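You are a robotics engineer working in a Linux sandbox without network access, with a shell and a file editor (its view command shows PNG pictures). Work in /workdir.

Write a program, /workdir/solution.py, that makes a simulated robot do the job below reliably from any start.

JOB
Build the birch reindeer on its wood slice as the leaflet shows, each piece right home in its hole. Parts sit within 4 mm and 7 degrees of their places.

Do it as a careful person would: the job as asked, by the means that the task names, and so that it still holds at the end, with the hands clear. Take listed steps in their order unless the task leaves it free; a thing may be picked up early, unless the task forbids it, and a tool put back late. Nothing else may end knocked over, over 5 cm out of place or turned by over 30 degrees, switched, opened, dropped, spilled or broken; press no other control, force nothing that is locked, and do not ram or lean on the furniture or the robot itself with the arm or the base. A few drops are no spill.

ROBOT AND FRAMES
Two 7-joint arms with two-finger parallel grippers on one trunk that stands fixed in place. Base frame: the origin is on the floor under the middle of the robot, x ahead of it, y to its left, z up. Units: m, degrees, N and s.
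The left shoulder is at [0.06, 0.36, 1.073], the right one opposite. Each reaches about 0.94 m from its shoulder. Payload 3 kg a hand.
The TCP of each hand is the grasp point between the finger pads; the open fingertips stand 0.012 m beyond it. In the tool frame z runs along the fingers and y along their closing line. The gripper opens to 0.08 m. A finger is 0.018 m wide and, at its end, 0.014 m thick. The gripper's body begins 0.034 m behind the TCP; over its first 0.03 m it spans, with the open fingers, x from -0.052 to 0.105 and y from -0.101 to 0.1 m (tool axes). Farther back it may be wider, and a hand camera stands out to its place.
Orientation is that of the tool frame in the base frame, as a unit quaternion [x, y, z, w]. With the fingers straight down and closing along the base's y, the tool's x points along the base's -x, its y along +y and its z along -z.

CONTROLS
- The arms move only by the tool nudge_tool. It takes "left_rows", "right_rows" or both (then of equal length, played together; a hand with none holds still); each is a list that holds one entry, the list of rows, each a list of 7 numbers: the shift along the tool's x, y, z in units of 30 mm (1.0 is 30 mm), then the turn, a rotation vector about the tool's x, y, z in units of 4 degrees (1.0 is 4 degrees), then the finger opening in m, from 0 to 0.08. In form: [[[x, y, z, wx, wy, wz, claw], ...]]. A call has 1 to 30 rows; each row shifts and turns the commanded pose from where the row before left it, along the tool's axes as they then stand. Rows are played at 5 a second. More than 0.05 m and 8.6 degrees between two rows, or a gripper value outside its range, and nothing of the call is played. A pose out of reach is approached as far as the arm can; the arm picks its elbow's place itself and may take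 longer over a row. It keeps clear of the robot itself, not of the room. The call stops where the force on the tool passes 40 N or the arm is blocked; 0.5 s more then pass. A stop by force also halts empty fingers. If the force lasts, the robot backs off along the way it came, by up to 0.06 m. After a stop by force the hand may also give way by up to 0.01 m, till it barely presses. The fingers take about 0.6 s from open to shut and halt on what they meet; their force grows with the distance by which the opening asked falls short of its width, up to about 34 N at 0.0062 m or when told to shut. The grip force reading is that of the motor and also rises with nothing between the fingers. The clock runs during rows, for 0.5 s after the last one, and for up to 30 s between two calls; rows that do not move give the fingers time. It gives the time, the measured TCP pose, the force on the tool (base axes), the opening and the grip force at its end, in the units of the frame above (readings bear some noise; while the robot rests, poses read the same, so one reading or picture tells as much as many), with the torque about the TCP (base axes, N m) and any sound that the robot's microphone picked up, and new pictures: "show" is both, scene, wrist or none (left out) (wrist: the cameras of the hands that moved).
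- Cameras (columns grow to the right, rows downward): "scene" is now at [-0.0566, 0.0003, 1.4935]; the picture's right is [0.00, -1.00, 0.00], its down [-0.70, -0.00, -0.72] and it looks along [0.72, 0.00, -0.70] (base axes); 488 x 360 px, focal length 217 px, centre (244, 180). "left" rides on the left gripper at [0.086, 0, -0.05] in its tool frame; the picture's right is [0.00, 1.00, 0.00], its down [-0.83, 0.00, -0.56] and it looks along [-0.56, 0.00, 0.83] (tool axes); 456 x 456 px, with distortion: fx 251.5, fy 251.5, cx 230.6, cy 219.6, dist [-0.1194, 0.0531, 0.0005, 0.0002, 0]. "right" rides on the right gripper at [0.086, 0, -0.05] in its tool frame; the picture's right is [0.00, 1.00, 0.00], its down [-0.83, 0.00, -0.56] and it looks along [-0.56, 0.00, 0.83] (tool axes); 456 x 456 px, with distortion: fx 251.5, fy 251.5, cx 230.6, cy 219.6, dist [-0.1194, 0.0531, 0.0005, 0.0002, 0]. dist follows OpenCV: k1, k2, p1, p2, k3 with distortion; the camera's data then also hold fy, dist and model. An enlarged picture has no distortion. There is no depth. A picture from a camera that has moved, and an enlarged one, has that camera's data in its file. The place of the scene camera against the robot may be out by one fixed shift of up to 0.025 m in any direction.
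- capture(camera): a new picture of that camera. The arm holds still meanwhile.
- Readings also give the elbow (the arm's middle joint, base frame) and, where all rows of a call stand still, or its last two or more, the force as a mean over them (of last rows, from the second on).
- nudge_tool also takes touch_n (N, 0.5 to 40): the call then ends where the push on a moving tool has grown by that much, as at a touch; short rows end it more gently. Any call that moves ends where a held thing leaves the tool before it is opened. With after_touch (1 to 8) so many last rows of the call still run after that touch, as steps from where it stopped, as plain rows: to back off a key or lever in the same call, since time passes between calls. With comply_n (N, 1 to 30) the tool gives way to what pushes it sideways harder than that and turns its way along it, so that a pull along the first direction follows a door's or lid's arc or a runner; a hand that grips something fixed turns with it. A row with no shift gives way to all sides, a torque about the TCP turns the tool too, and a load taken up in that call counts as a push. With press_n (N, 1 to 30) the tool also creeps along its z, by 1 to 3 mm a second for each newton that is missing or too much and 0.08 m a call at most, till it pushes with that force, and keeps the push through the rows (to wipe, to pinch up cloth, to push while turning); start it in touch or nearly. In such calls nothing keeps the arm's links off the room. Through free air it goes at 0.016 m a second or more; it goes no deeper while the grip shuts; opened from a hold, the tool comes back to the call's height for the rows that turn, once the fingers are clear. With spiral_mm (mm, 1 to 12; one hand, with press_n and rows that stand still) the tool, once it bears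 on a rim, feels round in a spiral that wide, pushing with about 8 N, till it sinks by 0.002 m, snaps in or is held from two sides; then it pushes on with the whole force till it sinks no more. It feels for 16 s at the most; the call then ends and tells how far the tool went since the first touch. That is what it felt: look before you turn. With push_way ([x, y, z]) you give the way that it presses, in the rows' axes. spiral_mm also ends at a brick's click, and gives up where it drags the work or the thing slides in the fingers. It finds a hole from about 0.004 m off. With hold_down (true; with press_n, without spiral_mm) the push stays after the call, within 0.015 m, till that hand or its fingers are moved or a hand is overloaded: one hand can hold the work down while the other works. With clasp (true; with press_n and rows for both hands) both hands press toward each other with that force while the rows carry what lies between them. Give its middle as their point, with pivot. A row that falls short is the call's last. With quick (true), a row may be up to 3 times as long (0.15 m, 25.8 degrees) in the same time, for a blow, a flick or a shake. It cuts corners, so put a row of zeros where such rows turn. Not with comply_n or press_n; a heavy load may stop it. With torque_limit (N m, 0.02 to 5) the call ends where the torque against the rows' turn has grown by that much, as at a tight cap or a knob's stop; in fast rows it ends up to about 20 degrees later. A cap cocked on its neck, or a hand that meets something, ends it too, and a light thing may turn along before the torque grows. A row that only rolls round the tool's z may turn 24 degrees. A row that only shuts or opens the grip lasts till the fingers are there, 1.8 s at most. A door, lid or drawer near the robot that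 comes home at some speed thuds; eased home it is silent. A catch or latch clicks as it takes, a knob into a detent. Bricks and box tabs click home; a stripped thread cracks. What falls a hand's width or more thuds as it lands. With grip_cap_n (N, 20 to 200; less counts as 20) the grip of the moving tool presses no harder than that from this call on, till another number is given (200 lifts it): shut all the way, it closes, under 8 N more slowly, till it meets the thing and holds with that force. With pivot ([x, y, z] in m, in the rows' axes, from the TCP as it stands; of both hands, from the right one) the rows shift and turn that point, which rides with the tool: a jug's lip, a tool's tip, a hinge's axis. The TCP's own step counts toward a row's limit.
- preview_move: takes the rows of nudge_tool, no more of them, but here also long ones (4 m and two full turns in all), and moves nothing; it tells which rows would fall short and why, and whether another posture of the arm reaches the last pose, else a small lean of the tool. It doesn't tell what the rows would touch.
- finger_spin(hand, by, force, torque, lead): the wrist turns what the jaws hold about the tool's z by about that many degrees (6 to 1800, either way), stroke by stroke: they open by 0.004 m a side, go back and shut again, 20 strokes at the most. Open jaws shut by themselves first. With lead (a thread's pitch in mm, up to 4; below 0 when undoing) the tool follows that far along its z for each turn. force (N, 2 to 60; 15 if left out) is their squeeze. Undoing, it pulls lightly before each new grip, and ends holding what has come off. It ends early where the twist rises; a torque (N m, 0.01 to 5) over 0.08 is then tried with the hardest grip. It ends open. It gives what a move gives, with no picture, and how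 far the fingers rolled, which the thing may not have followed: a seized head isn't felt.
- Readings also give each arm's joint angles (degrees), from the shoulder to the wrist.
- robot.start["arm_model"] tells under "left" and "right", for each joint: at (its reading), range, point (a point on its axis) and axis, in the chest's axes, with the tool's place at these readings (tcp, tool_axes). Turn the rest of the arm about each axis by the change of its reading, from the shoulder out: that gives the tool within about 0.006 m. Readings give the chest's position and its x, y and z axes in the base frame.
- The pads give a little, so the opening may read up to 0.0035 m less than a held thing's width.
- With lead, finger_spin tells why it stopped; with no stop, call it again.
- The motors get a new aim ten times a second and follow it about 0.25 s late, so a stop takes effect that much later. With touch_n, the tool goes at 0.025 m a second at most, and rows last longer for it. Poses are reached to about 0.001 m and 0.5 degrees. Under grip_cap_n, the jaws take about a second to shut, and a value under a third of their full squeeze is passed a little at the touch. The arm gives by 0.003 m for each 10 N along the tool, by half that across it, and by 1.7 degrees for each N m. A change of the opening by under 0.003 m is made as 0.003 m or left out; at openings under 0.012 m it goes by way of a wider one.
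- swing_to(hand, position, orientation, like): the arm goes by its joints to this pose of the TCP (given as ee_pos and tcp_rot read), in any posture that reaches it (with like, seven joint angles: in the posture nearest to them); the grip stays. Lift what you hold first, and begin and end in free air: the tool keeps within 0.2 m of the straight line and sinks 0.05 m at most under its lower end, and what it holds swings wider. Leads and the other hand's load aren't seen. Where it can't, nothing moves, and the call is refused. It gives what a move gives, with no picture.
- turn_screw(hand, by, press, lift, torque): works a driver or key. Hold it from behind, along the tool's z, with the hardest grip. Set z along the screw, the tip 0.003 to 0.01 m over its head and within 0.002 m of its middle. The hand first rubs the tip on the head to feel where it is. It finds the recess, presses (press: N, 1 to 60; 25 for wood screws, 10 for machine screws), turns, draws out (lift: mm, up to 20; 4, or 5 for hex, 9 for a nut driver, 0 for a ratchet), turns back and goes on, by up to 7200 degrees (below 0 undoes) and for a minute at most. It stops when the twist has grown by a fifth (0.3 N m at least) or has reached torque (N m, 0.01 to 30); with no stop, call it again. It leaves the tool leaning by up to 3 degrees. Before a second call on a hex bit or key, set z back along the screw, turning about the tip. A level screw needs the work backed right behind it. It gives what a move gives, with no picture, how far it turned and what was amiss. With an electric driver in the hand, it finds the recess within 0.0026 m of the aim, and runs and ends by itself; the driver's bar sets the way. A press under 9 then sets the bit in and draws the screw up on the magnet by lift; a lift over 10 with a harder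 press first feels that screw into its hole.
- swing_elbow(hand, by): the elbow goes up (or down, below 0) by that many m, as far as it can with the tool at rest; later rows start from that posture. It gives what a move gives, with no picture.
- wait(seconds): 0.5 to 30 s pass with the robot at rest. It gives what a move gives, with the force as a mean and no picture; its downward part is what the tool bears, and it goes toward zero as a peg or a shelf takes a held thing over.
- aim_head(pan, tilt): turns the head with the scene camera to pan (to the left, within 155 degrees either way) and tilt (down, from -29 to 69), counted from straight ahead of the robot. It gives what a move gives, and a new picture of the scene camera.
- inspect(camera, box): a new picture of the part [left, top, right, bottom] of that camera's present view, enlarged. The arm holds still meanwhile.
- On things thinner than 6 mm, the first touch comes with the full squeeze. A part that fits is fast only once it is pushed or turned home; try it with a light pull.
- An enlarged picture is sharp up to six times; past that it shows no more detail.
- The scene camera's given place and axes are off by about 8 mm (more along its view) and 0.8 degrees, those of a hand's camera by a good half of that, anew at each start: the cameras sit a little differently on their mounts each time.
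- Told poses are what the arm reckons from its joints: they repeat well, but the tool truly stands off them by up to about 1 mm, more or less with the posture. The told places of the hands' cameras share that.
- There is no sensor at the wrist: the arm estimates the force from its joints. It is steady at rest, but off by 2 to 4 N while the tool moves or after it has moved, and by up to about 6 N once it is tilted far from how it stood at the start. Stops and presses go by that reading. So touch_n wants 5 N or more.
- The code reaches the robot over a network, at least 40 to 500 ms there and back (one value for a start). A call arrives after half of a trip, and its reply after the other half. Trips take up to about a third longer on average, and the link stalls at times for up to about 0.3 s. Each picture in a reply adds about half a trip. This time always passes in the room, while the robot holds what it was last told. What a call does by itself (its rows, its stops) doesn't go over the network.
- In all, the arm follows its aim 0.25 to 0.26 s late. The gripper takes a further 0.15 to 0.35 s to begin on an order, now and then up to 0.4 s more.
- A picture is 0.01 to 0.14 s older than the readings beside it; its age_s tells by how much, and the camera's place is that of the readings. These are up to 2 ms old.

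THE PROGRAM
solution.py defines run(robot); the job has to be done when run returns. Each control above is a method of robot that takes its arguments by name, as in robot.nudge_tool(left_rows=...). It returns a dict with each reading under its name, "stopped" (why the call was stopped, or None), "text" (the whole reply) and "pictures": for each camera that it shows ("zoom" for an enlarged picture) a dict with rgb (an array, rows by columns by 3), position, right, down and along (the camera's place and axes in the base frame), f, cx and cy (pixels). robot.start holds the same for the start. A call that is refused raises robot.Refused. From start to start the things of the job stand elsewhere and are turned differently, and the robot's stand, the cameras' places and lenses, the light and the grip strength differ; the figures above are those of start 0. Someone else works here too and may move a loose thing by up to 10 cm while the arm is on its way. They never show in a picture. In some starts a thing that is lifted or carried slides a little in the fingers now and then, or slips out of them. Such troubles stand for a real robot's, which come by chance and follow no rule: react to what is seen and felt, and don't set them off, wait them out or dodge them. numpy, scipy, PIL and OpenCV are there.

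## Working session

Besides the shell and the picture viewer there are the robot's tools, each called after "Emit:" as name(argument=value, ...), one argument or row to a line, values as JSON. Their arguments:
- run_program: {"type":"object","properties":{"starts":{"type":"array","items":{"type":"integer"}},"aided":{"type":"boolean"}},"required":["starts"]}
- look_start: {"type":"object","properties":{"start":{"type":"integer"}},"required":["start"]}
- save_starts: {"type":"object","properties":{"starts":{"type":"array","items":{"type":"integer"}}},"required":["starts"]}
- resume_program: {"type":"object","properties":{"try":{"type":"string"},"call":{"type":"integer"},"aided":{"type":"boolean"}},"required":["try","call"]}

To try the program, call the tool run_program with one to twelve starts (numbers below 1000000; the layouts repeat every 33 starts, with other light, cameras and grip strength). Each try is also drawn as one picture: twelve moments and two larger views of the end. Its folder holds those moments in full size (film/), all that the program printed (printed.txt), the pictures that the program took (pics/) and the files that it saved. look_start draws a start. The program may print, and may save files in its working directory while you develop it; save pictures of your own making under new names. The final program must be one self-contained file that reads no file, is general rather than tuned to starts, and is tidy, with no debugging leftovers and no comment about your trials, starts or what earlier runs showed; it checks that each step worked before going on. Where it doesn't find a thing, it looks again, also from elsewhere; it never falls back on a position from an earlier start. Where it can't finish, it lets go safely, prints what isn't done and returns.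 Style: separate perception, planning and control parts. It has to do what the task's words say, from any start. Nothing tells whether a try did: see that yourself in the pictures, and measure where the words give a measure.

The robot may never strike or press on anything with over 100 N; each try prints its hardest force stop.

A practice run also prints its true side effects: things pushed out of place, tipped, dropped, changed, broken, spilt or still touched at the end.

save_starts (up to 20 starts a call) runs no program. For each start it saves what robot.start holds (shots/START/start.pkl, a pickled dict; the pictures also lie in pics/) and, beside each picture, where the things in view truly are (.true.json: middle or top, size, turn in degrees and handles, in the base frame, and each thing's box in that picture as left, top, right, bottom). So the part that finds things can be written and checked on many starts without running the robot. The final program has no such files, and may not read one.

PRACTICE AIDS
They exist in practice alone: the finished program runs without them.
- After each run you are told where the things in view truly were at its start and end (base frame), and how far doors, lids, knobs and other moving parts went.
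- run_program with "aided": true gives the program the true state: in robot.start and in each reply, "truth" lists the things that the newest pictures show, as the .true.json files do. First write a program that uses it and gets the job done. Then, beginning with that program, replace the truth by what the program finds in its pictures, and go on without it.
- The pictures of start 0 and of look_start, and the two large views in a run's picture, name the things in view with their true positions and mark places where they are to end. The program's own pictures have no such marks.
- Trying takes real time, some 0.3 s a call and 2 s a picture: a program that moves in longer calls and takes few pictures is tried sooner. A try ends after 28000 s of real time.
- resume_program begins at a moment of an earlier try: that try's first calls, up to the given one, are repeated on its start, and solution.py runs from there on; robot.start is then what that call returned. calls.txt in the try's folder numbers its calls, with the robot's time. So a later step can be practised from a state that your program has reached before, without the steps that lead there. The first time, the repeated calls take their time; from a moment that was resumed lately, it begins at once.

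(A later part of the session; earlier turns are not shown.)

```bash
cd /workdir && ls && cat build.sh && wc -l src/* && cat src/00_head* src/10_geometry* src/20_models*
```

```text
build.sh
dev
lay.py
mont.py
pics
plotlay.py
prog.py
runs
shots
solution.py
src
start0
#!/bin/bash
cd /workdir; cat src/*.py > prog.py; cp prog.py solution.py
if [ "$1" = dev ]; then cat dev/rec2.py >> solution.py; fi
python -c "import ast;ast.parse(open('/workdir/solution.py').read())"
    33 src/00_head.py
   199 src/10_geometry.py
   340 src/20_models.py
   220 src/30_perception.py
   212 src/35_edges.py
   521 src/40_planning.py
    88 src/50_control.py
   465 src/60_job.py
  2078 total
"""Builds the birch reindeer on its wood slice, in the leaflet's order.

Parts: geometry, part models, perception, planning, control, and the job itself.
Lengths are in m, angles in degrees, poses are 4x4 matrices in the robot's base frame.
"""
import collections
import contextlib
import copy
import functools
import itertools
from dataclasses import dataclass, field, replace

import cv2
import numpy as np
from scipy import ndimage
from scipy.optimize import least_squares
from scipy.spatial import cKDTree
from scipy.spatial.transform import Rotation

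MM = 0.001
X, Y, Z = np.eye(3)
WORKSPACE = ((0.46, 1.02), (-0.52, 0.64))   # the stretch of x and y that the hands can work on
TABLE_GUESS = 0.74                          # the table's height, till it is measured
TALLEST = 0.275                             # the leaflets' height
LEAFLET_LEAN = 27                           # how far from upright they stand, at the least


class Trouble(Exception):
    """A step did not work out; the message says what was seen or felt."""


class NoRoute(Trouble):
    """A hand has no free way to a goal; nothing has moved."""


# ======================================================================================
# Geometry
# ======================================================================================

def unit(v):
    v = np.asarray(v, float)
    return v / np.maximum(np.linalg.norm(v, axis=-1, keepdims=True), 1e-12)


def frame(rotation=None, position=(0, 0, 0)):
    pose = np.eye(4)
    if rotation is not None:
        pose[:3, :3] = rotation
    pose[:3, 3] = position
    return pose


def shift(x=0.0, y=0.0, z=0.0):
    return frame(None, (x, y, z))


def turn(axis, degrees):
    return frame(Rotation.from_rotvec(unit(axis) * np.radians(degrees)).as_matrix())


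def inverse(pose):
    return frame(pose[:3, :3].T, -pose[:3, :3].T @ pose[:3, 3])


def apply(pose, points):
    return np.asarray(points) @ pose[:3, :3].T + pose[:3, 3]


def moved(pose, offset):
    """The pose shifted by an offset in base axes."""
    return shift(*offset) @ pose


def twisted(pose, step):
    """The pose after a small shift and rotation vector (radians), both in its own axes."""
    return pose @ frame(Rotation.from_rotvec(step[3:]).as_matrix(), step[:3])


def nudged(pose, steps, axes=np.eye(3)):
    """The pose after each of many small shifts and turns about its origin, given in other axes."""
    poses = np.tile(pose, (len(steps), 1, 1))
    poses[:, :3, :3] = Rotation.from_rotvec(steps[:, 3:] @ axes.T).as_matrix() @ pose[:3, :3]
    poses[:, :3, 3] += steps[:, :3] @ axes.T
    return poses


def difference(a, b):
    """The step for which twisted(a, step) is b."""
    rel = inverse(a) @ b
    return np.r_[rel[:3, 3], Rotation.from_matrix(rel[:3, :3]).as_rotvec()]


def gap(a, b):
    """Distance and angle between two poses."""
    step = difference(a, b)
    return np.linalg.norm(step[:3]), np.degrees(np.linalg.norm(step[3:]))


def line(a, b, stride, turning=7.0):
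    """Poses on the straight way from a to b, at most a stride and so many degrees apart."""
    (distance, angle), step = gap(a, b), difference(a, b)
    count = int(max(distance / stride, angle / turning)) + 1
    return [twisted(a, step * (k + 1) / count) for k in range(count)]


def angle_between(u, v):
    return np.degrees(np.arccos(np.clip(unit(u) @ unit(v), -1, 1)))


def heading(direction):
    return np.degrees(np.arctan2(direction[1], direction[0]))


def wrap(degrees):
    return (degrees + 180) % 360 - 180


def ramp(values, low, high):
    return np.clip((values - low) / (high - low), 0, 1)


def spread(points, count):
    """An even selection of so many points."""
    return points[np.linspace(0, len(points) - 1, min(count, len(points))).astype(int)]


def swing(u, v):
    """The smallest rotation that takes direction u to direction v."""
    axis = np.cross(u, v)
    return turn(axis, angle_between(u, v)) if np.linalg.norm(axis) > 1e-9 else np.eye(4)


@dataclass
class Solid:
    """A box, optionally cut round: about one axis (a cylinder) or about its origin (a ball)."""
    low: np.ndarray
    high: np.ndarray
    pose: np.ndarray = field(default_factory=lambda: np.eye(4))
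    round_axes: np.ndarray = None
    radius: float = 0.0

    def at(self, pose):
        return Solid(self.low, self.high, pose @ self.pose, self.round_axes, self.radius)

    def grown(self, margin):
        return Solid(self.low - margin, self.high + margin, self.pose, self.round_axes, self.radius + margin)

    def local(self, points):
        return (points - self.pose[:3, 3]) @ self.pose[:3, :3]

    def distance(self, points):
        """Signed distance of points from the surface, never overrated."""
        p = self.local(points)
        out = np.maximum(self.low - p, p - self.high)
        if self.round_axes is not None:
            radial = np.linalg.norm(p * self.round_axes, axis=-1, keepdims=True) - self.radius
            flat = np.where(self.round_axes > 0, out, -1.0).max(-1, keepdims=True)
            along = np.where(self.round_axes > 0, -1.0, out).max(-1, keepdims=True)
            out = np.concatenate([np.maximum(radial, flat), along], -1)
        return np.linalg.norm(np.maximum(out, 0), axis=-1) + np.minimum(out.max(-1), 0)

    def span(self, origin, directions):
        """How far along rays from one origin they enter and leave; enter > leave for a miss."""
        o, d = self.local(origin), directions @ self.pose[:3, :3]
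        d = np.where(np.abs(d) < 1e-9, 1e-9, d)
        a, b = (self.low - o) / d, (self.high - o) / d
        enter, leave = np.minimum(a, b).max(-1), np.maximum(a, b).min(-1)
        if self.round_axes is not None:
            o, d = o * self.round_axes, d * self.round_axes
            square = (d * d).sum(-1)
            middle = -(d @ o) / square
            half = middle ** 2 - (o @ o - self.radius ** 2) / square
            root = np.sqrt(np.maximum(half, 0))
            enter = np.where(half > 0, np.maximum(enter, middle - root), np.inf)
            leave = np.minimum(leave, middle + root)
        return enter, leave

    def surface(self, spacing):
        """Points spread over the surface."""
        counts = np.ceil((self.high - self.low) / spacing).astype(int) + 1
        ticks = [np.linspace(a, b, n) for a, b, n in zip(self.low, self.high, counts)]
        p = np.stack(np.meshgrid(*ticks, indexing="ij"), -1).reshape(-1, 3)
        p = p[(np.isclose(p, self.low) | np.isclose(p, self.high)).any(1)]
        if self.round_axes is not None:
            radial = np.linalg.norm(p * self.round_axes, axis=1, keepdims=True)
            p = p * np.where(self.round_axes > 0, np.minimum(1, self.radius / (radial + 1e-9)), 1)
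        return apply(self.pose, p)


def box(low, high):
    return Solid(np.array(low) * MM, np.array(high) * MM)


def rod(radius, bottom, top):
    """An upright cylinder; sizes in mm, as for box, log and ball."""
    return Solid(np.array([-radius, -radius, bottom]) * MM, np.array([radius, radius, top]) * MM,
                 round_axes=X + Y, radius=radius * MM)


def log(radius, length, flat):
    """A cylinder along x, cut flat so far under its axis."""
    return Solid(np.array([-length / 2, -radius, -flat]) * MM, np.array([length / 2, radius, radius]) * MM,
                 round_axes=Y + Z, radius=radius * MM)


def ball(radius):
    return Solid(-np.ones(3) * radius * MM, np.ones(3) * radius * MM, round_axes=np.ones(3), radius=radius * MM)


def hidden(eye, points, solids, slack=0.6 * MM):
    """Which points one of the solids hides from the eye."""
    reach = np.linalg.norm(points - eye, axis=-1)
    directions = (points - eye) / reach[..., None]
    covered = np.zeros(reach.shape, bool)
    for solid in solids:
        enter, leave = solid.span(eye, directions)
        covered |= np.minimum(leave, reach) - np.maximum(enter, 0) > slack
    return covered


class Hull:
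    """Solids that move together, for telling how clear they are of other things."""

    def __init__(self, solids, spacing):
        self.solids = solids
        self.points = np.concatenate([s.surface(spacing) for s in solids])
        self.low, self.high = self.points.min(0), self.points.max(0)

    def clearance(self, points, enough):
        for axis in (2, 0, 1):
            points = points[(points[:, axis] > self.low[axis] - enough) & (points[:, axis] < self.high[axis] + enough)]
        return min([enough] + [s.distance(points).min() for s in self.solids if len(points)])


# ======================================================================================
# Models of the kit and of the gripper (sizes in mm)
#
# A part's z points out of the hole that it sits in, and a log's x the way the reindeer faces.
# An edge is an array of samples: a point, the tangent there, and the way to its dark side, if any.
# ======================================================================================

PALE, RED, DARK, NOT_TABLE = range(4)
DOWN = frame(np.diag([-1.0, 1.0, -1.0]))
SPINS = [turn(Z, a) for a in range(0, 360, 15)]
FULLY_OPEN = 0.08
LEG_HOLES = [(42, 11), (42, -11), (-42, 11), (-42, -11)]


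def at_mm(x=0.0, y=0.0, z=0.0):
    return shift(x * MM, y * MM, z * MM)


def circle(centre, radius, axis=Z, count=36, dark=False):
    u = unit(np.cross(axis, Y if abs(axis[1]) < 0.9 else X))
    t = np.linspace(0, 2 * np.pi, count, endpoint=False)[:, None]
    out = np.cos(t) * u + np.sin(t) * np.cross(axis, u)
    return np.stack([(np.array(centre) + radius * out) * MM, np.cross(axis, out), -out * dark], 1)


def segment(a, b, count, dark=(0, 0, 0)):
    a, b = np.array(a, float), np.array(b, float)
    points = a + (np.arange(count)[:, None] + 0.7) / (count + 0.4) * (b - a)
    return np.stack([points * MM, np.tile(unit(b - a), (count, 1)), np.tile(dark, (count, 1))], 1)


def slot(x, y, length, width):
    middle = np.array([x, y, 0])
    corners = [middle + (i * width / 2, j * length / 2, 0) for i, j in ((1, 1), (-1, 1), (-1, -1), (1, -1))]
    return np.concatenate([segment(a, b, 5, unit(middle - (a + b) / 2))
                           for a, b in zip(corners, corners[1:] + corners[:1])])


def draped(edge, radius):
    """An edge drawn in plan, laid onto the top of a log of this radius."""
    y = edge[:, 0, 1]
    z = np.sqrt((radius * MM) ** 2 - y ** 2)
    edge[:, 0, 2] = z
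    edge[:, 1:, 2] = -edge[:, 1:, 1] * (y / z)[:, None]
    return edge


def placed_edge(pose, edge):
    edge = edge @ pose[:3, :3].T
    edge[:, 0] += pose[:3, 3]
    return edge


def log_edges(radius, length, flat):
    half = np.sqrt(radius ** 2 - flat ** 2)
    edges = []
    for s in (1, -1):
        end = circle((s * length / 2, 0, 0), radius, X, 48)
        edges += [end[end[:, 0, 2] > -flat * MM],
                  segment((s * length / 2, -half, -flat), (s * length / 2, half, -flat), 12),
                  segment((-length / 2, s * half, -flat), (length / 2, s * half, -flat), 16)]
    return edges


def box_edges(solid, spacing=2.0):
    corners = np.array(list(itertools.product(*zip(solid.low, solid.high))))
    return [segment(apply(solid.pose, a) / MM, apply(solid.pose, b) / MM, int(np.linalg.norm(b - a) / MM / spacing) + 1)
            for a, b in itertools.combinations(corners, 2) if np.count_nonzero(a != b) == 1]


def silhouette(solid, eye):
    """The edge along which the eye's rays graze a round solid."""
    across, r = solid.local(eye) / MM * solid.round_axes, solid.radius / MM
    distance = max(np.linalg.norm(across), r * 1.01)
    centre, breadth = unit(across) * r * r / distance, r * np.sqrt(1 - (r / distance) ** 2)
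    if solid.round_axes.all():
        return placed_edge(solid.pose, circle(centre, breadth, unit(across), 48))
    axis = 1 - solid.round_axes
    side = breadth * np.cross(axis, unit(across))
    a, b = axis * solid.low / MM + centre, axis * solid.high / MM + centre
    count = int(np.clip(np.linalg.norm(b - a) / 1.2, 12, 36))
    edge = np.concatenate([segment(a + s * side, b + s * side, count) for s in (1, -1)])
    return placed_edge(solid.pose, edge[(edge[:, 0] >= solid.low - 1e-6).all(1)])


@dataclass(eq=False)
class Grip:
    """Where the tool stands in a part's frame, how wide the part is there, and how much it is disliked."""
    pose: np.ndarray
    width: float
    cost: float = 0.0

    @property
    def opening(self):
        """How far the fingers open to come and to go."""
        return min(self.width + 12 * MM, FULLY_OPEN)


def grips_at(points, width, tilts, ways=(0,), shallow=0, heading=0):
    """Grips at points (x, z, cost) that close along y and are tilted about that line.
    A shallow one takes the part with the very fingertips, as is needed for what lies flat on the table."""
    return [Grip(turn(Z, heading) @ at_mm(x, 0, z) @ turn(Y, sign * tilt) @ turn(Z, way) @ at_mm(z=shallow) @ DOWN,
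                 width * MM, cost + 0.012 * tilt + 0.3 * shallow)
            for x, z, cost in points for tilt in tilts for sign in ((1, -1) if tilt % 180 else (1,)) for way in ways]


@dataclass(eq=False)
class Kind:
    """All that is known beforehand about one kind of thing."""
    name: str
    colour: int
    solids: list
    rests: list                                       # poses on a table at z = 0, the usual one first
    edges: list = field(default_factory=list)
    rounded: list = field(default_factory=list)       # solids whose silhouette shows
    spots: list = field(default_factory=list)         # dark marks
    spins: bool = False                               # it is the same all round its z
    twins: list = field(default_factory=list)         # other turns that leave it the same
    grips: list = field(default_factory=list)
    entry: float = 0.0                                # how far it travels from its hole's mouth to home
    hole_x: float = 0.0                               # where along x it is plugged together
    count: int = 1

    def __post_init__(self):
        self.points = np.concatenate([s.surface(4 * MM) for s in self.solids])
        self.tip = np.array([self.hole_x, 0, self.points[:, 2].min()])
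        self.size = np.linalg.norm(self.points, axis=1).max()
        self.symmetries = np.array([twin @ spin for twin in [np.eye(4)] + self.twins
                                    for spin in (SPINS if self.spins else SPINS[:1])])

    def distance(self, points):
        return np.min([s.distance(points) for s in self.solids], 0)

    def apart(self, a, b):
        """How far the shape at one pose lies from the shape at another, at the most."""
        marks = np.array([self.points[:, 2].min() * Z, self.points[:, 2].max() * Z]) if self.spins else self.points[::7]
        return np.linalg.norm(apply(a, marks) - apply(b, marks), axis=1).max()

    def outline(self, pose, eye):
        """The edges that can be seen from the eye, in the part's own frame."""
        eye = apply(inverse(pose), eye)
        edge = np.concatenate(self.edges + [silhouette(s, eye) for s in self.rounded])
        return edge[(self.distance(edge[:, 0]) > -0.25 * MM) & ~hidden(eye, edge[:, 0], self.solids)]


def peg_kind(name, radius, length, standing, entry, count):
    half = length / 2
    shank = rod(radius, 2 - half, half - 2)
    return Kind(name, PALE, [shank, rod(radius - 2, -half, half)],
                [at_mm(z=standing + half), at_mm(z=radius) @ turn(Y, 90)],
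                [circle((0, 0, s * z), r, count=24) for s in (1, -1) for z, r in ((half, radius - 2), (half - 2, radius))],
                [shank], spins=True, twins=[turn(Y, 180)], entry=entry * MM, count=count,
                grips=grips_at([(0, half - 11, 0), (0, half - 5, 0.3)], 2 * radius, range(0, 91, 15))
                + grips_at([(0, half - 14, 0)], 2 * radius, (75, 90), shallow=15 - radius))


def log_kind(name, radius, length, flat, features, spots, entry, hole_x=0, knobs=()):
    trunk, half = log(radius, length, flat), length / 2
    places = [(f * (half - 12), 5, 1.5 * f * f) for f in np.linspace(-1, 1, 7)]
    grips = grips_at(places, 2 * radius, (0, 10, 20, 30, 45, 60), (0, 180))
    grips += [Grip(turn(X, roll) @ grip.pose, grip.width, grip.cost + 1.5) for roll in (12, -12)
              for grip in grips_at([(x, 8, cost) for x, _, cost in places[1::2]], 2 * radius, (0, 20, 40), (0, 180))]
    grips += grips_at([(s * (half - 12), 0, 2) for s in (1, -1)], 2 * radius, (90, 120, 150, 180), (0, 180))
    if length * MM < FULLY_OPEN:
        grips += grips_at([(0, 6, 1.2)], length, (0, 15, 30, 45, 90, 135, 180), (0, 180), heading=90)
    return Kind(name, PALE, [trunk, *knobs],
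                [at_mm(z=flat), at_mm(z=radius) @ turn(X, 180), at_mm(z=half) @ turn(Y, 90), at_mm(z=half) @ turn(Y, -90)],
                log_edges(radius, length, flat) + features, [trunk, *knobs], spots,
                grips=grips, entry=entry * MM, hole_x=hole_x * MM)


def pin_kind(name, colour, radius, length):
    head, shank = ball(radius), rod(2.5, 2 - length, 0)
    lean = np.degrees(np.arcsin((radius - 2.4) / (length - 2)))
    return Kind(name, colour, [head, shank, rod(1.3, -length, 0)],
                [at_mm(z=length), at_mm(z=radius) @ turn(Y, 90 - lean)],
                [circle((0, 0, -length), 1.25, count=12), circle((0, 0, 2 - length), 2.5, count=12)], [head, shank],
                spins=True, entry=(length - radius) * MM,
                grips=grips_at([(0, 6, 0)], 2 * radius, range(0, 91, 10))
                + grips_at([(0, 4, 0)], 2 * radius, (45, 60, 75), shallow=5))


def antler_kind():
    def bar(a, b, width):
        along = np.array([b[0] - a[0], 0, b[1] - a[1]])
        return box((-width / 2, -2, 0), (width / 2, 2, np.linalg.norm(along))).at(at_mm(a[0], 0, a[1]) @ swing(Z, along))

    solids = [box((-4, -2, -14), (4, 2, 0)), box((-2.7, -0.9, -16), (2.7, 0.9, -13)), bar((0, 0), (22.2, 54.6), 6.9),
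              bar((7.5, 16.3), (33.3, 23.8), 5.5), bar((14.5, 34.2), (37.7, 41.9), 5.5), bar((8.3, 24), (1.8, 49.1), 5.5)]
    grips = grips_at([(10, 28, 0), (13, 37, 0.3), (19, 47, 0.8), (3, 42, 1.0), (29, 39, 1.2), (25, 21, 1.2)],
                     4, (0, 15, 30, 45, 60, 90), (0, 180))
    grips += grips_at([(0, -7, 0.5)], 4, (90, 120, 150, 180), (0, 180))
    grips += grips_at([(0, -9, 0)], 8, (90,), (0, 180), shallow=11.4, heading=90)
    return Kind("antler", DARK, solids, [at_mm(z=20.5), at_mm(z=2) @ turn(X, 90), at_mm(z=2) @ turn(X, -90)],
                [edge for s in solids for edge in box_edges(s)], grips=grips, entry=16 * MM, count=2)


SLICE = Kind("slice", NOT_TABLE, [rod(78, -24, 0)], [at_mm(z=24)],
             [circle((0, 0, 0), 78, count=60)] + [circle((x, y, 0), 6.2, count=24, dark=True) for x, y in LEG_HOLES],
             spots=[(x, y, 0) for x, y in LEG_HOLES])
LEG = peg_kind("leg", 6, 85, standing=6, entry=14, count=4)
NECK = peg_kind("neck", 8, 60, standing=0, entry=18, count=1)
BODY = log_kind("body", 26, 135, 17,
                [draped(circle((44, 0, 0), 8.15, dark=True), 26), draped(circle((-54, 0, 0), 2.65, count=20, dark=True), 26)]
                + [circle((x, y, -17), 6.2, count=12, dark=True) for x, y in LEG_HOLES],
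                [(44, 0, 26), (-54, 0, 26)], entry=12)
HEAD = log_kind("head", 20, 72, 14,
                [draped(slot(-14, y, 8.4, 4.4), 20) for y in (7.5, -7.5)]
                + [circle((36, 0, 0), 2.65, X, 20, dark=True), circle((-14, 0, -14), 8.15, dark=True)],
                [(-14, 6, 19), (-14, -6, 19), (12, 14, 15), (12, -14, 15), (-14, 0, -14)], entry=14, hole_x=-14,
                knobs=[ball(3).at(at_mm(12, y, 13.4)) for y in (13.4, -13.4)])
COLLAR = Kind("collar", RED, [rod(14.8, -6.8, 6.8)], [at_mm(z=7), at_mm(z=15) @ turn(Y, 90)],
              [circle((0, 0, z), r) for z in (6.8, -6.8) for r in (14.75, 9.2)], [rod(14.9, -6.5, 6.5)],
              spins=True, twins=[turn(Y, 180)], entry=42 * MM,
              grips=grips_at([(0, 10.5, 0)], 30, (0, 15, 30, 45)) + grips_at([(0, 0, 1)], 30, (45, 90)))
TAIL = pin_kind("tail", PALE, 11, 29.5)
NOSE = pin_kind("nose", RED, 10, 26.5)
ANTLER = antler_kind()
LEG_BLOCK = Kind("leg block", NOT_TABLE, [box((-75, -47.5, -20), (75, 47.5, 0))], [at_mm(z=20)])
ANTLER_BLOCK = Kind("antler block", NOT_TABLE, [box((-25, -88, -20), (25, 88, 0))], [at_mm(z=20)])
KINDS = [SLICE, LEG_BLOCK, ANTLER_BLOCK, BODY, HEAD, LEG, NECK, TAIL, COLLAR, NOSE, ANTLER]


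@dataclass(eq=False)
class Thing:
    kind: Kind
    pose: np.ndarray

    @property
    def position(self):
        return self.pose[:3, 3]

    @property
    def solids(self):
        return [s.at(self.pose) for s in self.kind.solids]

    @property
    def points(self):
        return apply(self.pose, self.kind.points)

    @property
    def tip(self):
        return apply(self.pose, self.kind.tip)

    @property
    def mouth(self):
        """For a part in its seat: where its tip was as it began to enter."""
        return self.tip + self.kind.entry * self.pose[:3, 2]

    def at(self, pose):
        return Thing(self.kind, pose @ self.pose)


def centred(load, grip):
    """A part in the tool frame, after the fingers have drawn it to their middle."""
    pinched = apply(load.pose, grip.pose[:3, 3] * ((0, 0, 1) if load.kind.spins else 1))
    return load.at(shift(y=-pinched[1]))


def joined(things):
    """Things that are plugged together as one thing, in the first one's frame."""
    parts = [t.at(inverse(things[0].pose)) for t in things]
    edges = []
    for part in parts:
        edge = placed_edge(part.pose, np.concatenate(part.kind.edges))
        room = np.min([s.distance(edge[:, 0]) for p in parts if p is not part for s in p.solids] + [np.ones(len(edge))], 0)
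        edges.append(edge[room > 0.6 * MM])
    return Thing(Kind(things[0].kind.name, PALE, [s for p in parts for s in p.solids], [], edges,
                      [s.at(p.pose) for p in parts for s in p.kind.rounded]), things[0].pose)


@dataclass(eq=False)
class Seat:
    """Where a part belongs in its parent's frame, and which of the built parts show where that is."""
    kind: Kind
    parent: Kind
    pose: np.ndarray
    guides: tuple
    snug: bool = False      # a small plug, with little more than a millimetre of lead-in
    sag: np.ndarray = field(default_factory=lambda: np.eye(4))      # how it settles in the joints' play


SEATS = [*[Seat(LEG, SLICE, at_mm(x, y, 28.5), (SLICE, LEG)) for x, y in LEG_HOLES],
         Seat(BODY, SLICE, at_mm(z=76), (SLICE, LEG)),
         Seat(NECK, BODY, at_mm(44, 0, 38), (BODY,)),
         Seat(TAIL, BODY, at_mm(-54, 0, 37.5), (BODY, NECK), True),
         Seat(COLLAR, BODY, at_mm(44, 0, 33), (BODY, NECK)),
         Seat(HEAD, BODY, at_mm(58, 0, 68), (BODY, NECK), sag=at_mm(5, 0, -2) @ turn(Y, 10)),
         *[Seat(ANTLER, HEAD, at_mm(-14, 7.5 * side, 18.5) @ turn(Z, 90 * side), (HEAD,), True) for side in (1, -1)],
         Seat(NOSE, HEAD, at_mm(46) @ turn(Y, 90), (HEAD,), True)]


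FINGERTIP = 12.4 * MM
PALM = [box((-20, -101, -60), (20, 101, -34)), box((-31, -101, -115), (31, 101, -58)),
        box((-52, -35, -90), (-28, 35, -45)), rod(48, -200, -100), box((-40, -40, -165), (88, 40, -115))]
CAMERA_HOUSING = [box((73, -14, -85), (108, 14, -49)), box((20, -14, -100), (90, 14, -62))]
CAMERA_MOUNT = frame(np.array([[0, -0.8271, -0.5621], [1, 0, 0], [0, -0.5621, 0.8271]]), (0.086, 0, -0.05))


def finger_solids(opening):
    """The fingers in the tool frame; the pad's far corners are cut off."""
    w = opening / MM / 2
    finger = [box((-9, w, -10), (9, w + 14, 9.6)), box((-6.6, w, -10), (6.6, w + 14, FINGERTIP / MM)),
              box((-10.5, w + 4, -36), (10.5, w + 27, -20)), box((-10, w + 3, -20), (10, w + 20, -9))]
    return finger + [s.at(turn(Z, 180)) for s in finger]


@functools.cache
def gripper_hulls(opening):
    return [Hull(finger_solids(opening), 5 * MM), Hull(PALM, 12 * MM), Hull(CAMERA_HOUSING, 12 * MM)]


def room_around(hulls, points, enough):
    return min(hull.clearance(points, enough) for hull in hulls)


@functools.cache
def usable_grips(kind):
    """The grips that the gripper can come to and shut on without touching the part elsewhere."""
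    def fits(grip):
        points = apply(inverse(grip.pose), kind.points)
        coming = np.concatenate([points + back * MM * Z for back in (0, 15, 30, 45)])
        return (room_around(gripper_hulls(grip.width + 4 * MM), points, 5 * MM) > 1.5 * MM
                and room_around(gripper_hulls(grip.opening), coming, 5 * MM) > 3 * MM)

    return [grip for grip in kind.grips if fits(grip)]


@functools.cache
def passing_costs(kind):
    """For each two grips on a part: how tight it is for one hand to give by one and the other to take by the other."""
    grips = usable_grips(kind)
    shapes = [apply(g.pose, np.concatenate([hull.points for hull in gripper_hulls(g.opening)])) for g in grips]
    room = np.zeros((len(grips), len(grips)))
    for (i, a), (j, b) in itertools.combinations(enumerate(grips), 2):
        if angle_between(a.pose[:3, 2], b.pose[:3, 2]) > 85 and gap(a.pose, b.pose)[0] > 22 * MM:
            room[i, j] = room[j, i] = room_around(gripper_hulls(a.opening), apply(inverse(a.pose), shapes[j]), 20 * MM)
    return np.where(room > 5 * MM, 2 * (1 - room / (20 * MM)) ** 2, np.inf)
```

Emit:
run_program(
  starts=[53,65],
)

```text
start 53: the program ran to its end; ended at 1621 s after 555 calls; force stops 0; side effects: none; picture: runs/020_start53/film.png
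truly, at the start (base frame, m): small birch slice middle [0.682, 0.023, 0.752], turned -93.0 degrees; thin birch leg middle [0.759, 0.395, 0.788], turned -106.0 degrees; thin birch leg middle [0.817, 0.378, 0.788], turned -106.0 degrees; thin birch leg middle [0.744, 0.342, 0.788], turned -106.0 degrees; thin birch leg middle [0.802, 0.325, 0.788], turned -106.0 degrees; reindeer body middle [0.599, -0.196, 0.761], turned -75.0 degrees; thick birch neck middle [0.706, 0.204, 0.77], turned -16.0 degrees; red collar ring middle [0.738, 0.155, 0.747], turned 172.0 degrees; reindeer head middle [0.655, 0.171, 0.757], turned 83.0 degrees; brown antler middle [0.736, -0.239, 0.781], turned -8.0 degrees; brown antler middle [0.742, -0.194, 0.781], turned -8.0 degrees; red nose middle [0.823, -0.155, 0.758], turned 19.0 degrees; white pompom tail middle [0.807, 0.073, 0.76], turned 9.0 degrees; boxwood pick middle [0.618, 0.46, 0.773], turned -90.0 degrees; boxwood pick middle [0.696, 0.46, 0.773], turned -90.0 degrees; leg block middle [0.773, 0.334, 0.75], turned -106.0 degrees
truly, at the end (base frame, m): small birch slice middle [0.682, 0.024, 0.752], turned -94.0 degrees; thin birch leg middle [0.674, 0.066, 0.792], turned -111.0 degrees; thin birch leg middle [0.696, 0.065, 0.792], turned 131.0 degrees; thin birch leg middle [0.691, -0.019, 0.792], turned -139.0 degrees; thin birch leg middle [0.669, -0.018, 0.792], turned -80.0 degrees; reindeer body middle [0.683, 0.024, 0.844], turned 87.0 degrees; thick birch neck middle [0.682, -0.022, 0.878], turned 11.0 degrees; red collar ring middle [0.681, -0.021, 0.873], turned -146.0 degrees; reindeer head middle [0.692, -0.038, 0.909], turned 115.0 degrees; brown antler middle [0.672, -0.043, 0.95], turned -153.0 degrees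; brown antler middle [0.717, -0.02, 0.943], turned 27.0 degrees; red nose middle [0.765, -0.145, 0.756], turned 132.0 degrees; white pompom tail middle [0.686, 0.077, 0.868], turned -144.0 degrees; boxwood pick middle [0.618, 0.46, 0.773], turned -90.0 degrees; brass candle cup middle [0.597, 0.535, 0.756], turned -90.0 degrees; brass candle cup middle [0.597, 0.605, 0.756], turned -90.0 degrees
[251] The leg is in.
[308] The leg is in.
[365] The leg is in.
[420] The leg is in.
[436] Setback: the body is not where it was.
[575] The body is in.
[633] The neck is in.
[700] The tail is in.
[769] The collar is in.
[824] The head is in.
[897] The antler is in.
[979] The antler is in.
[1017] Setback: the head is not where it was.
[1088] Setback: the slice and what stands on it are not to be seen where they were.
[1190] Setback: the slice and what stands on it are not to be seen where they were.
[1353] Setback: no way was found to bring the nose to its place.
[1462] Setback: the slice and what stands on it are not to be seen where they were.
[1587] Setback: the slice and what stands on it are not to be seen where they were.
[1621] Not done: nose
real 1179s cpu 369s calls 556 pics 151

start 65: the program ran to its end; ended at 938 s after 384 calls; force stops 0; side effects: none; picture: runs/020_start65/film.png
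truly, at the start (base frame, m): small birch slice middle [0.737, -0.029, 0.752], turned -87.0 degrees; thin birch leg middle [0.656, 0.339, 0.788], turned -106.0 degrees; thin birch leg middle [0.714, 0.322, 0.788], turned -106.0 degrees; thin birch leg middle [0.641, 0.286, 0.788], turned -106.0 degrees; thin birch leg middle [0.699, 0.269, 0.788], turned -106.0 degrees; reindeer body middle [0.611, -0.234, 0.761], turned -101.0 degrees; thick birch neck middle [0.771, 0.273, 0.77], turned 14.0 degrees; red collar ring middle [0.585, 0.019, 0.747], turned 99.0 degrees; reindeer head middle [0.598, -0.064, 0.757], turned -137.0 degrees; brown antler middle [0.74, -0.292, 0.781], turned 2.0 degrees; brown antler middle [0.738, -0.247, 0.781], turned 2.0 degrees; red nose middle [0.728, 0.104, 0.758], turned 107.0 degrees; white pompom tail middle [0.826, -0.204, 0.76], turned 53.0 degrees; boxwood pick middle [0.618, 0.41, 0.773], turned -90.0 degrees; boxwood pick middle [0.696, 0.41, 0.773], turned -90.0 degrees; leg block middle [0.67, 0.277, 0.75], turned -106.0 degrees
truly, at the end (base frame, m): small birch slice middle [0.736, -0.029, 0.752], turned -87.0 degrees; thin birch leg middle [0.723, 0.012, 0.792], turned -134.0 degrees; thin birch leg middle [0.745, 0.013, 0.792], turned 107.0 degrees; thin birch leg middle [0.749, -0.07, 0.792], turned 76.0 degrees; thin birch leg middle [0.727, -0.071, 0.792], turned 32.0 degrees; reindeer body middle [0.736, -0.029, 0.844], turned -87.0 degrees; thick birch neck middle [0.734, 0.014, 0.878], turned -44.0 degrees; red collar ring middle [0.585, 0.019, 0.747], turned 99.0 degrees; reindeer head middle [0.598, -0.064, 0.757], turned -137.0 degrees; brown antler middle [0.74, -0.292, 0.781], turned 2.0 degrees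; brown antler middle [0.738, -0.247, 0.781], turned 2.0 degrees; red nose middle [0.728, 0.104, 0.758], turned 107.0 degrees; white pompom tail middle [0.767, -0.271, 0.748], turned 167.0 degrees; boxwood pick middle [0.618, 0.41, 0.773], turned -90.0 degrees; brass candle cup middle [0.597, 0.485, 0.756], turned -90.0 degrees; brass candle cup middle [0.597, 0.555, 0.756], turned -90.0 degrees
[242] The leg is in.
[294] The leg is in.
[349] The leg is in.
[404] The leg is in.
[459] The body is in.
[514] The neck is in.
[535] Setback: the tail is not where it was.
[599] Setback: no way was found to bring the tail to its place.
[684] Setback: no way was found to bring the tail to its place.
[758] Setback: no way was found to bring the tail to its place.
[846] Setback: no way was found to bring the tail to its place.
[919] Setback: no way was found to bring the tail to its place.
[938] Not done: tail, collar, head, antler, antler, nose
real 554s cpu 138s calls 385 pics 115
```

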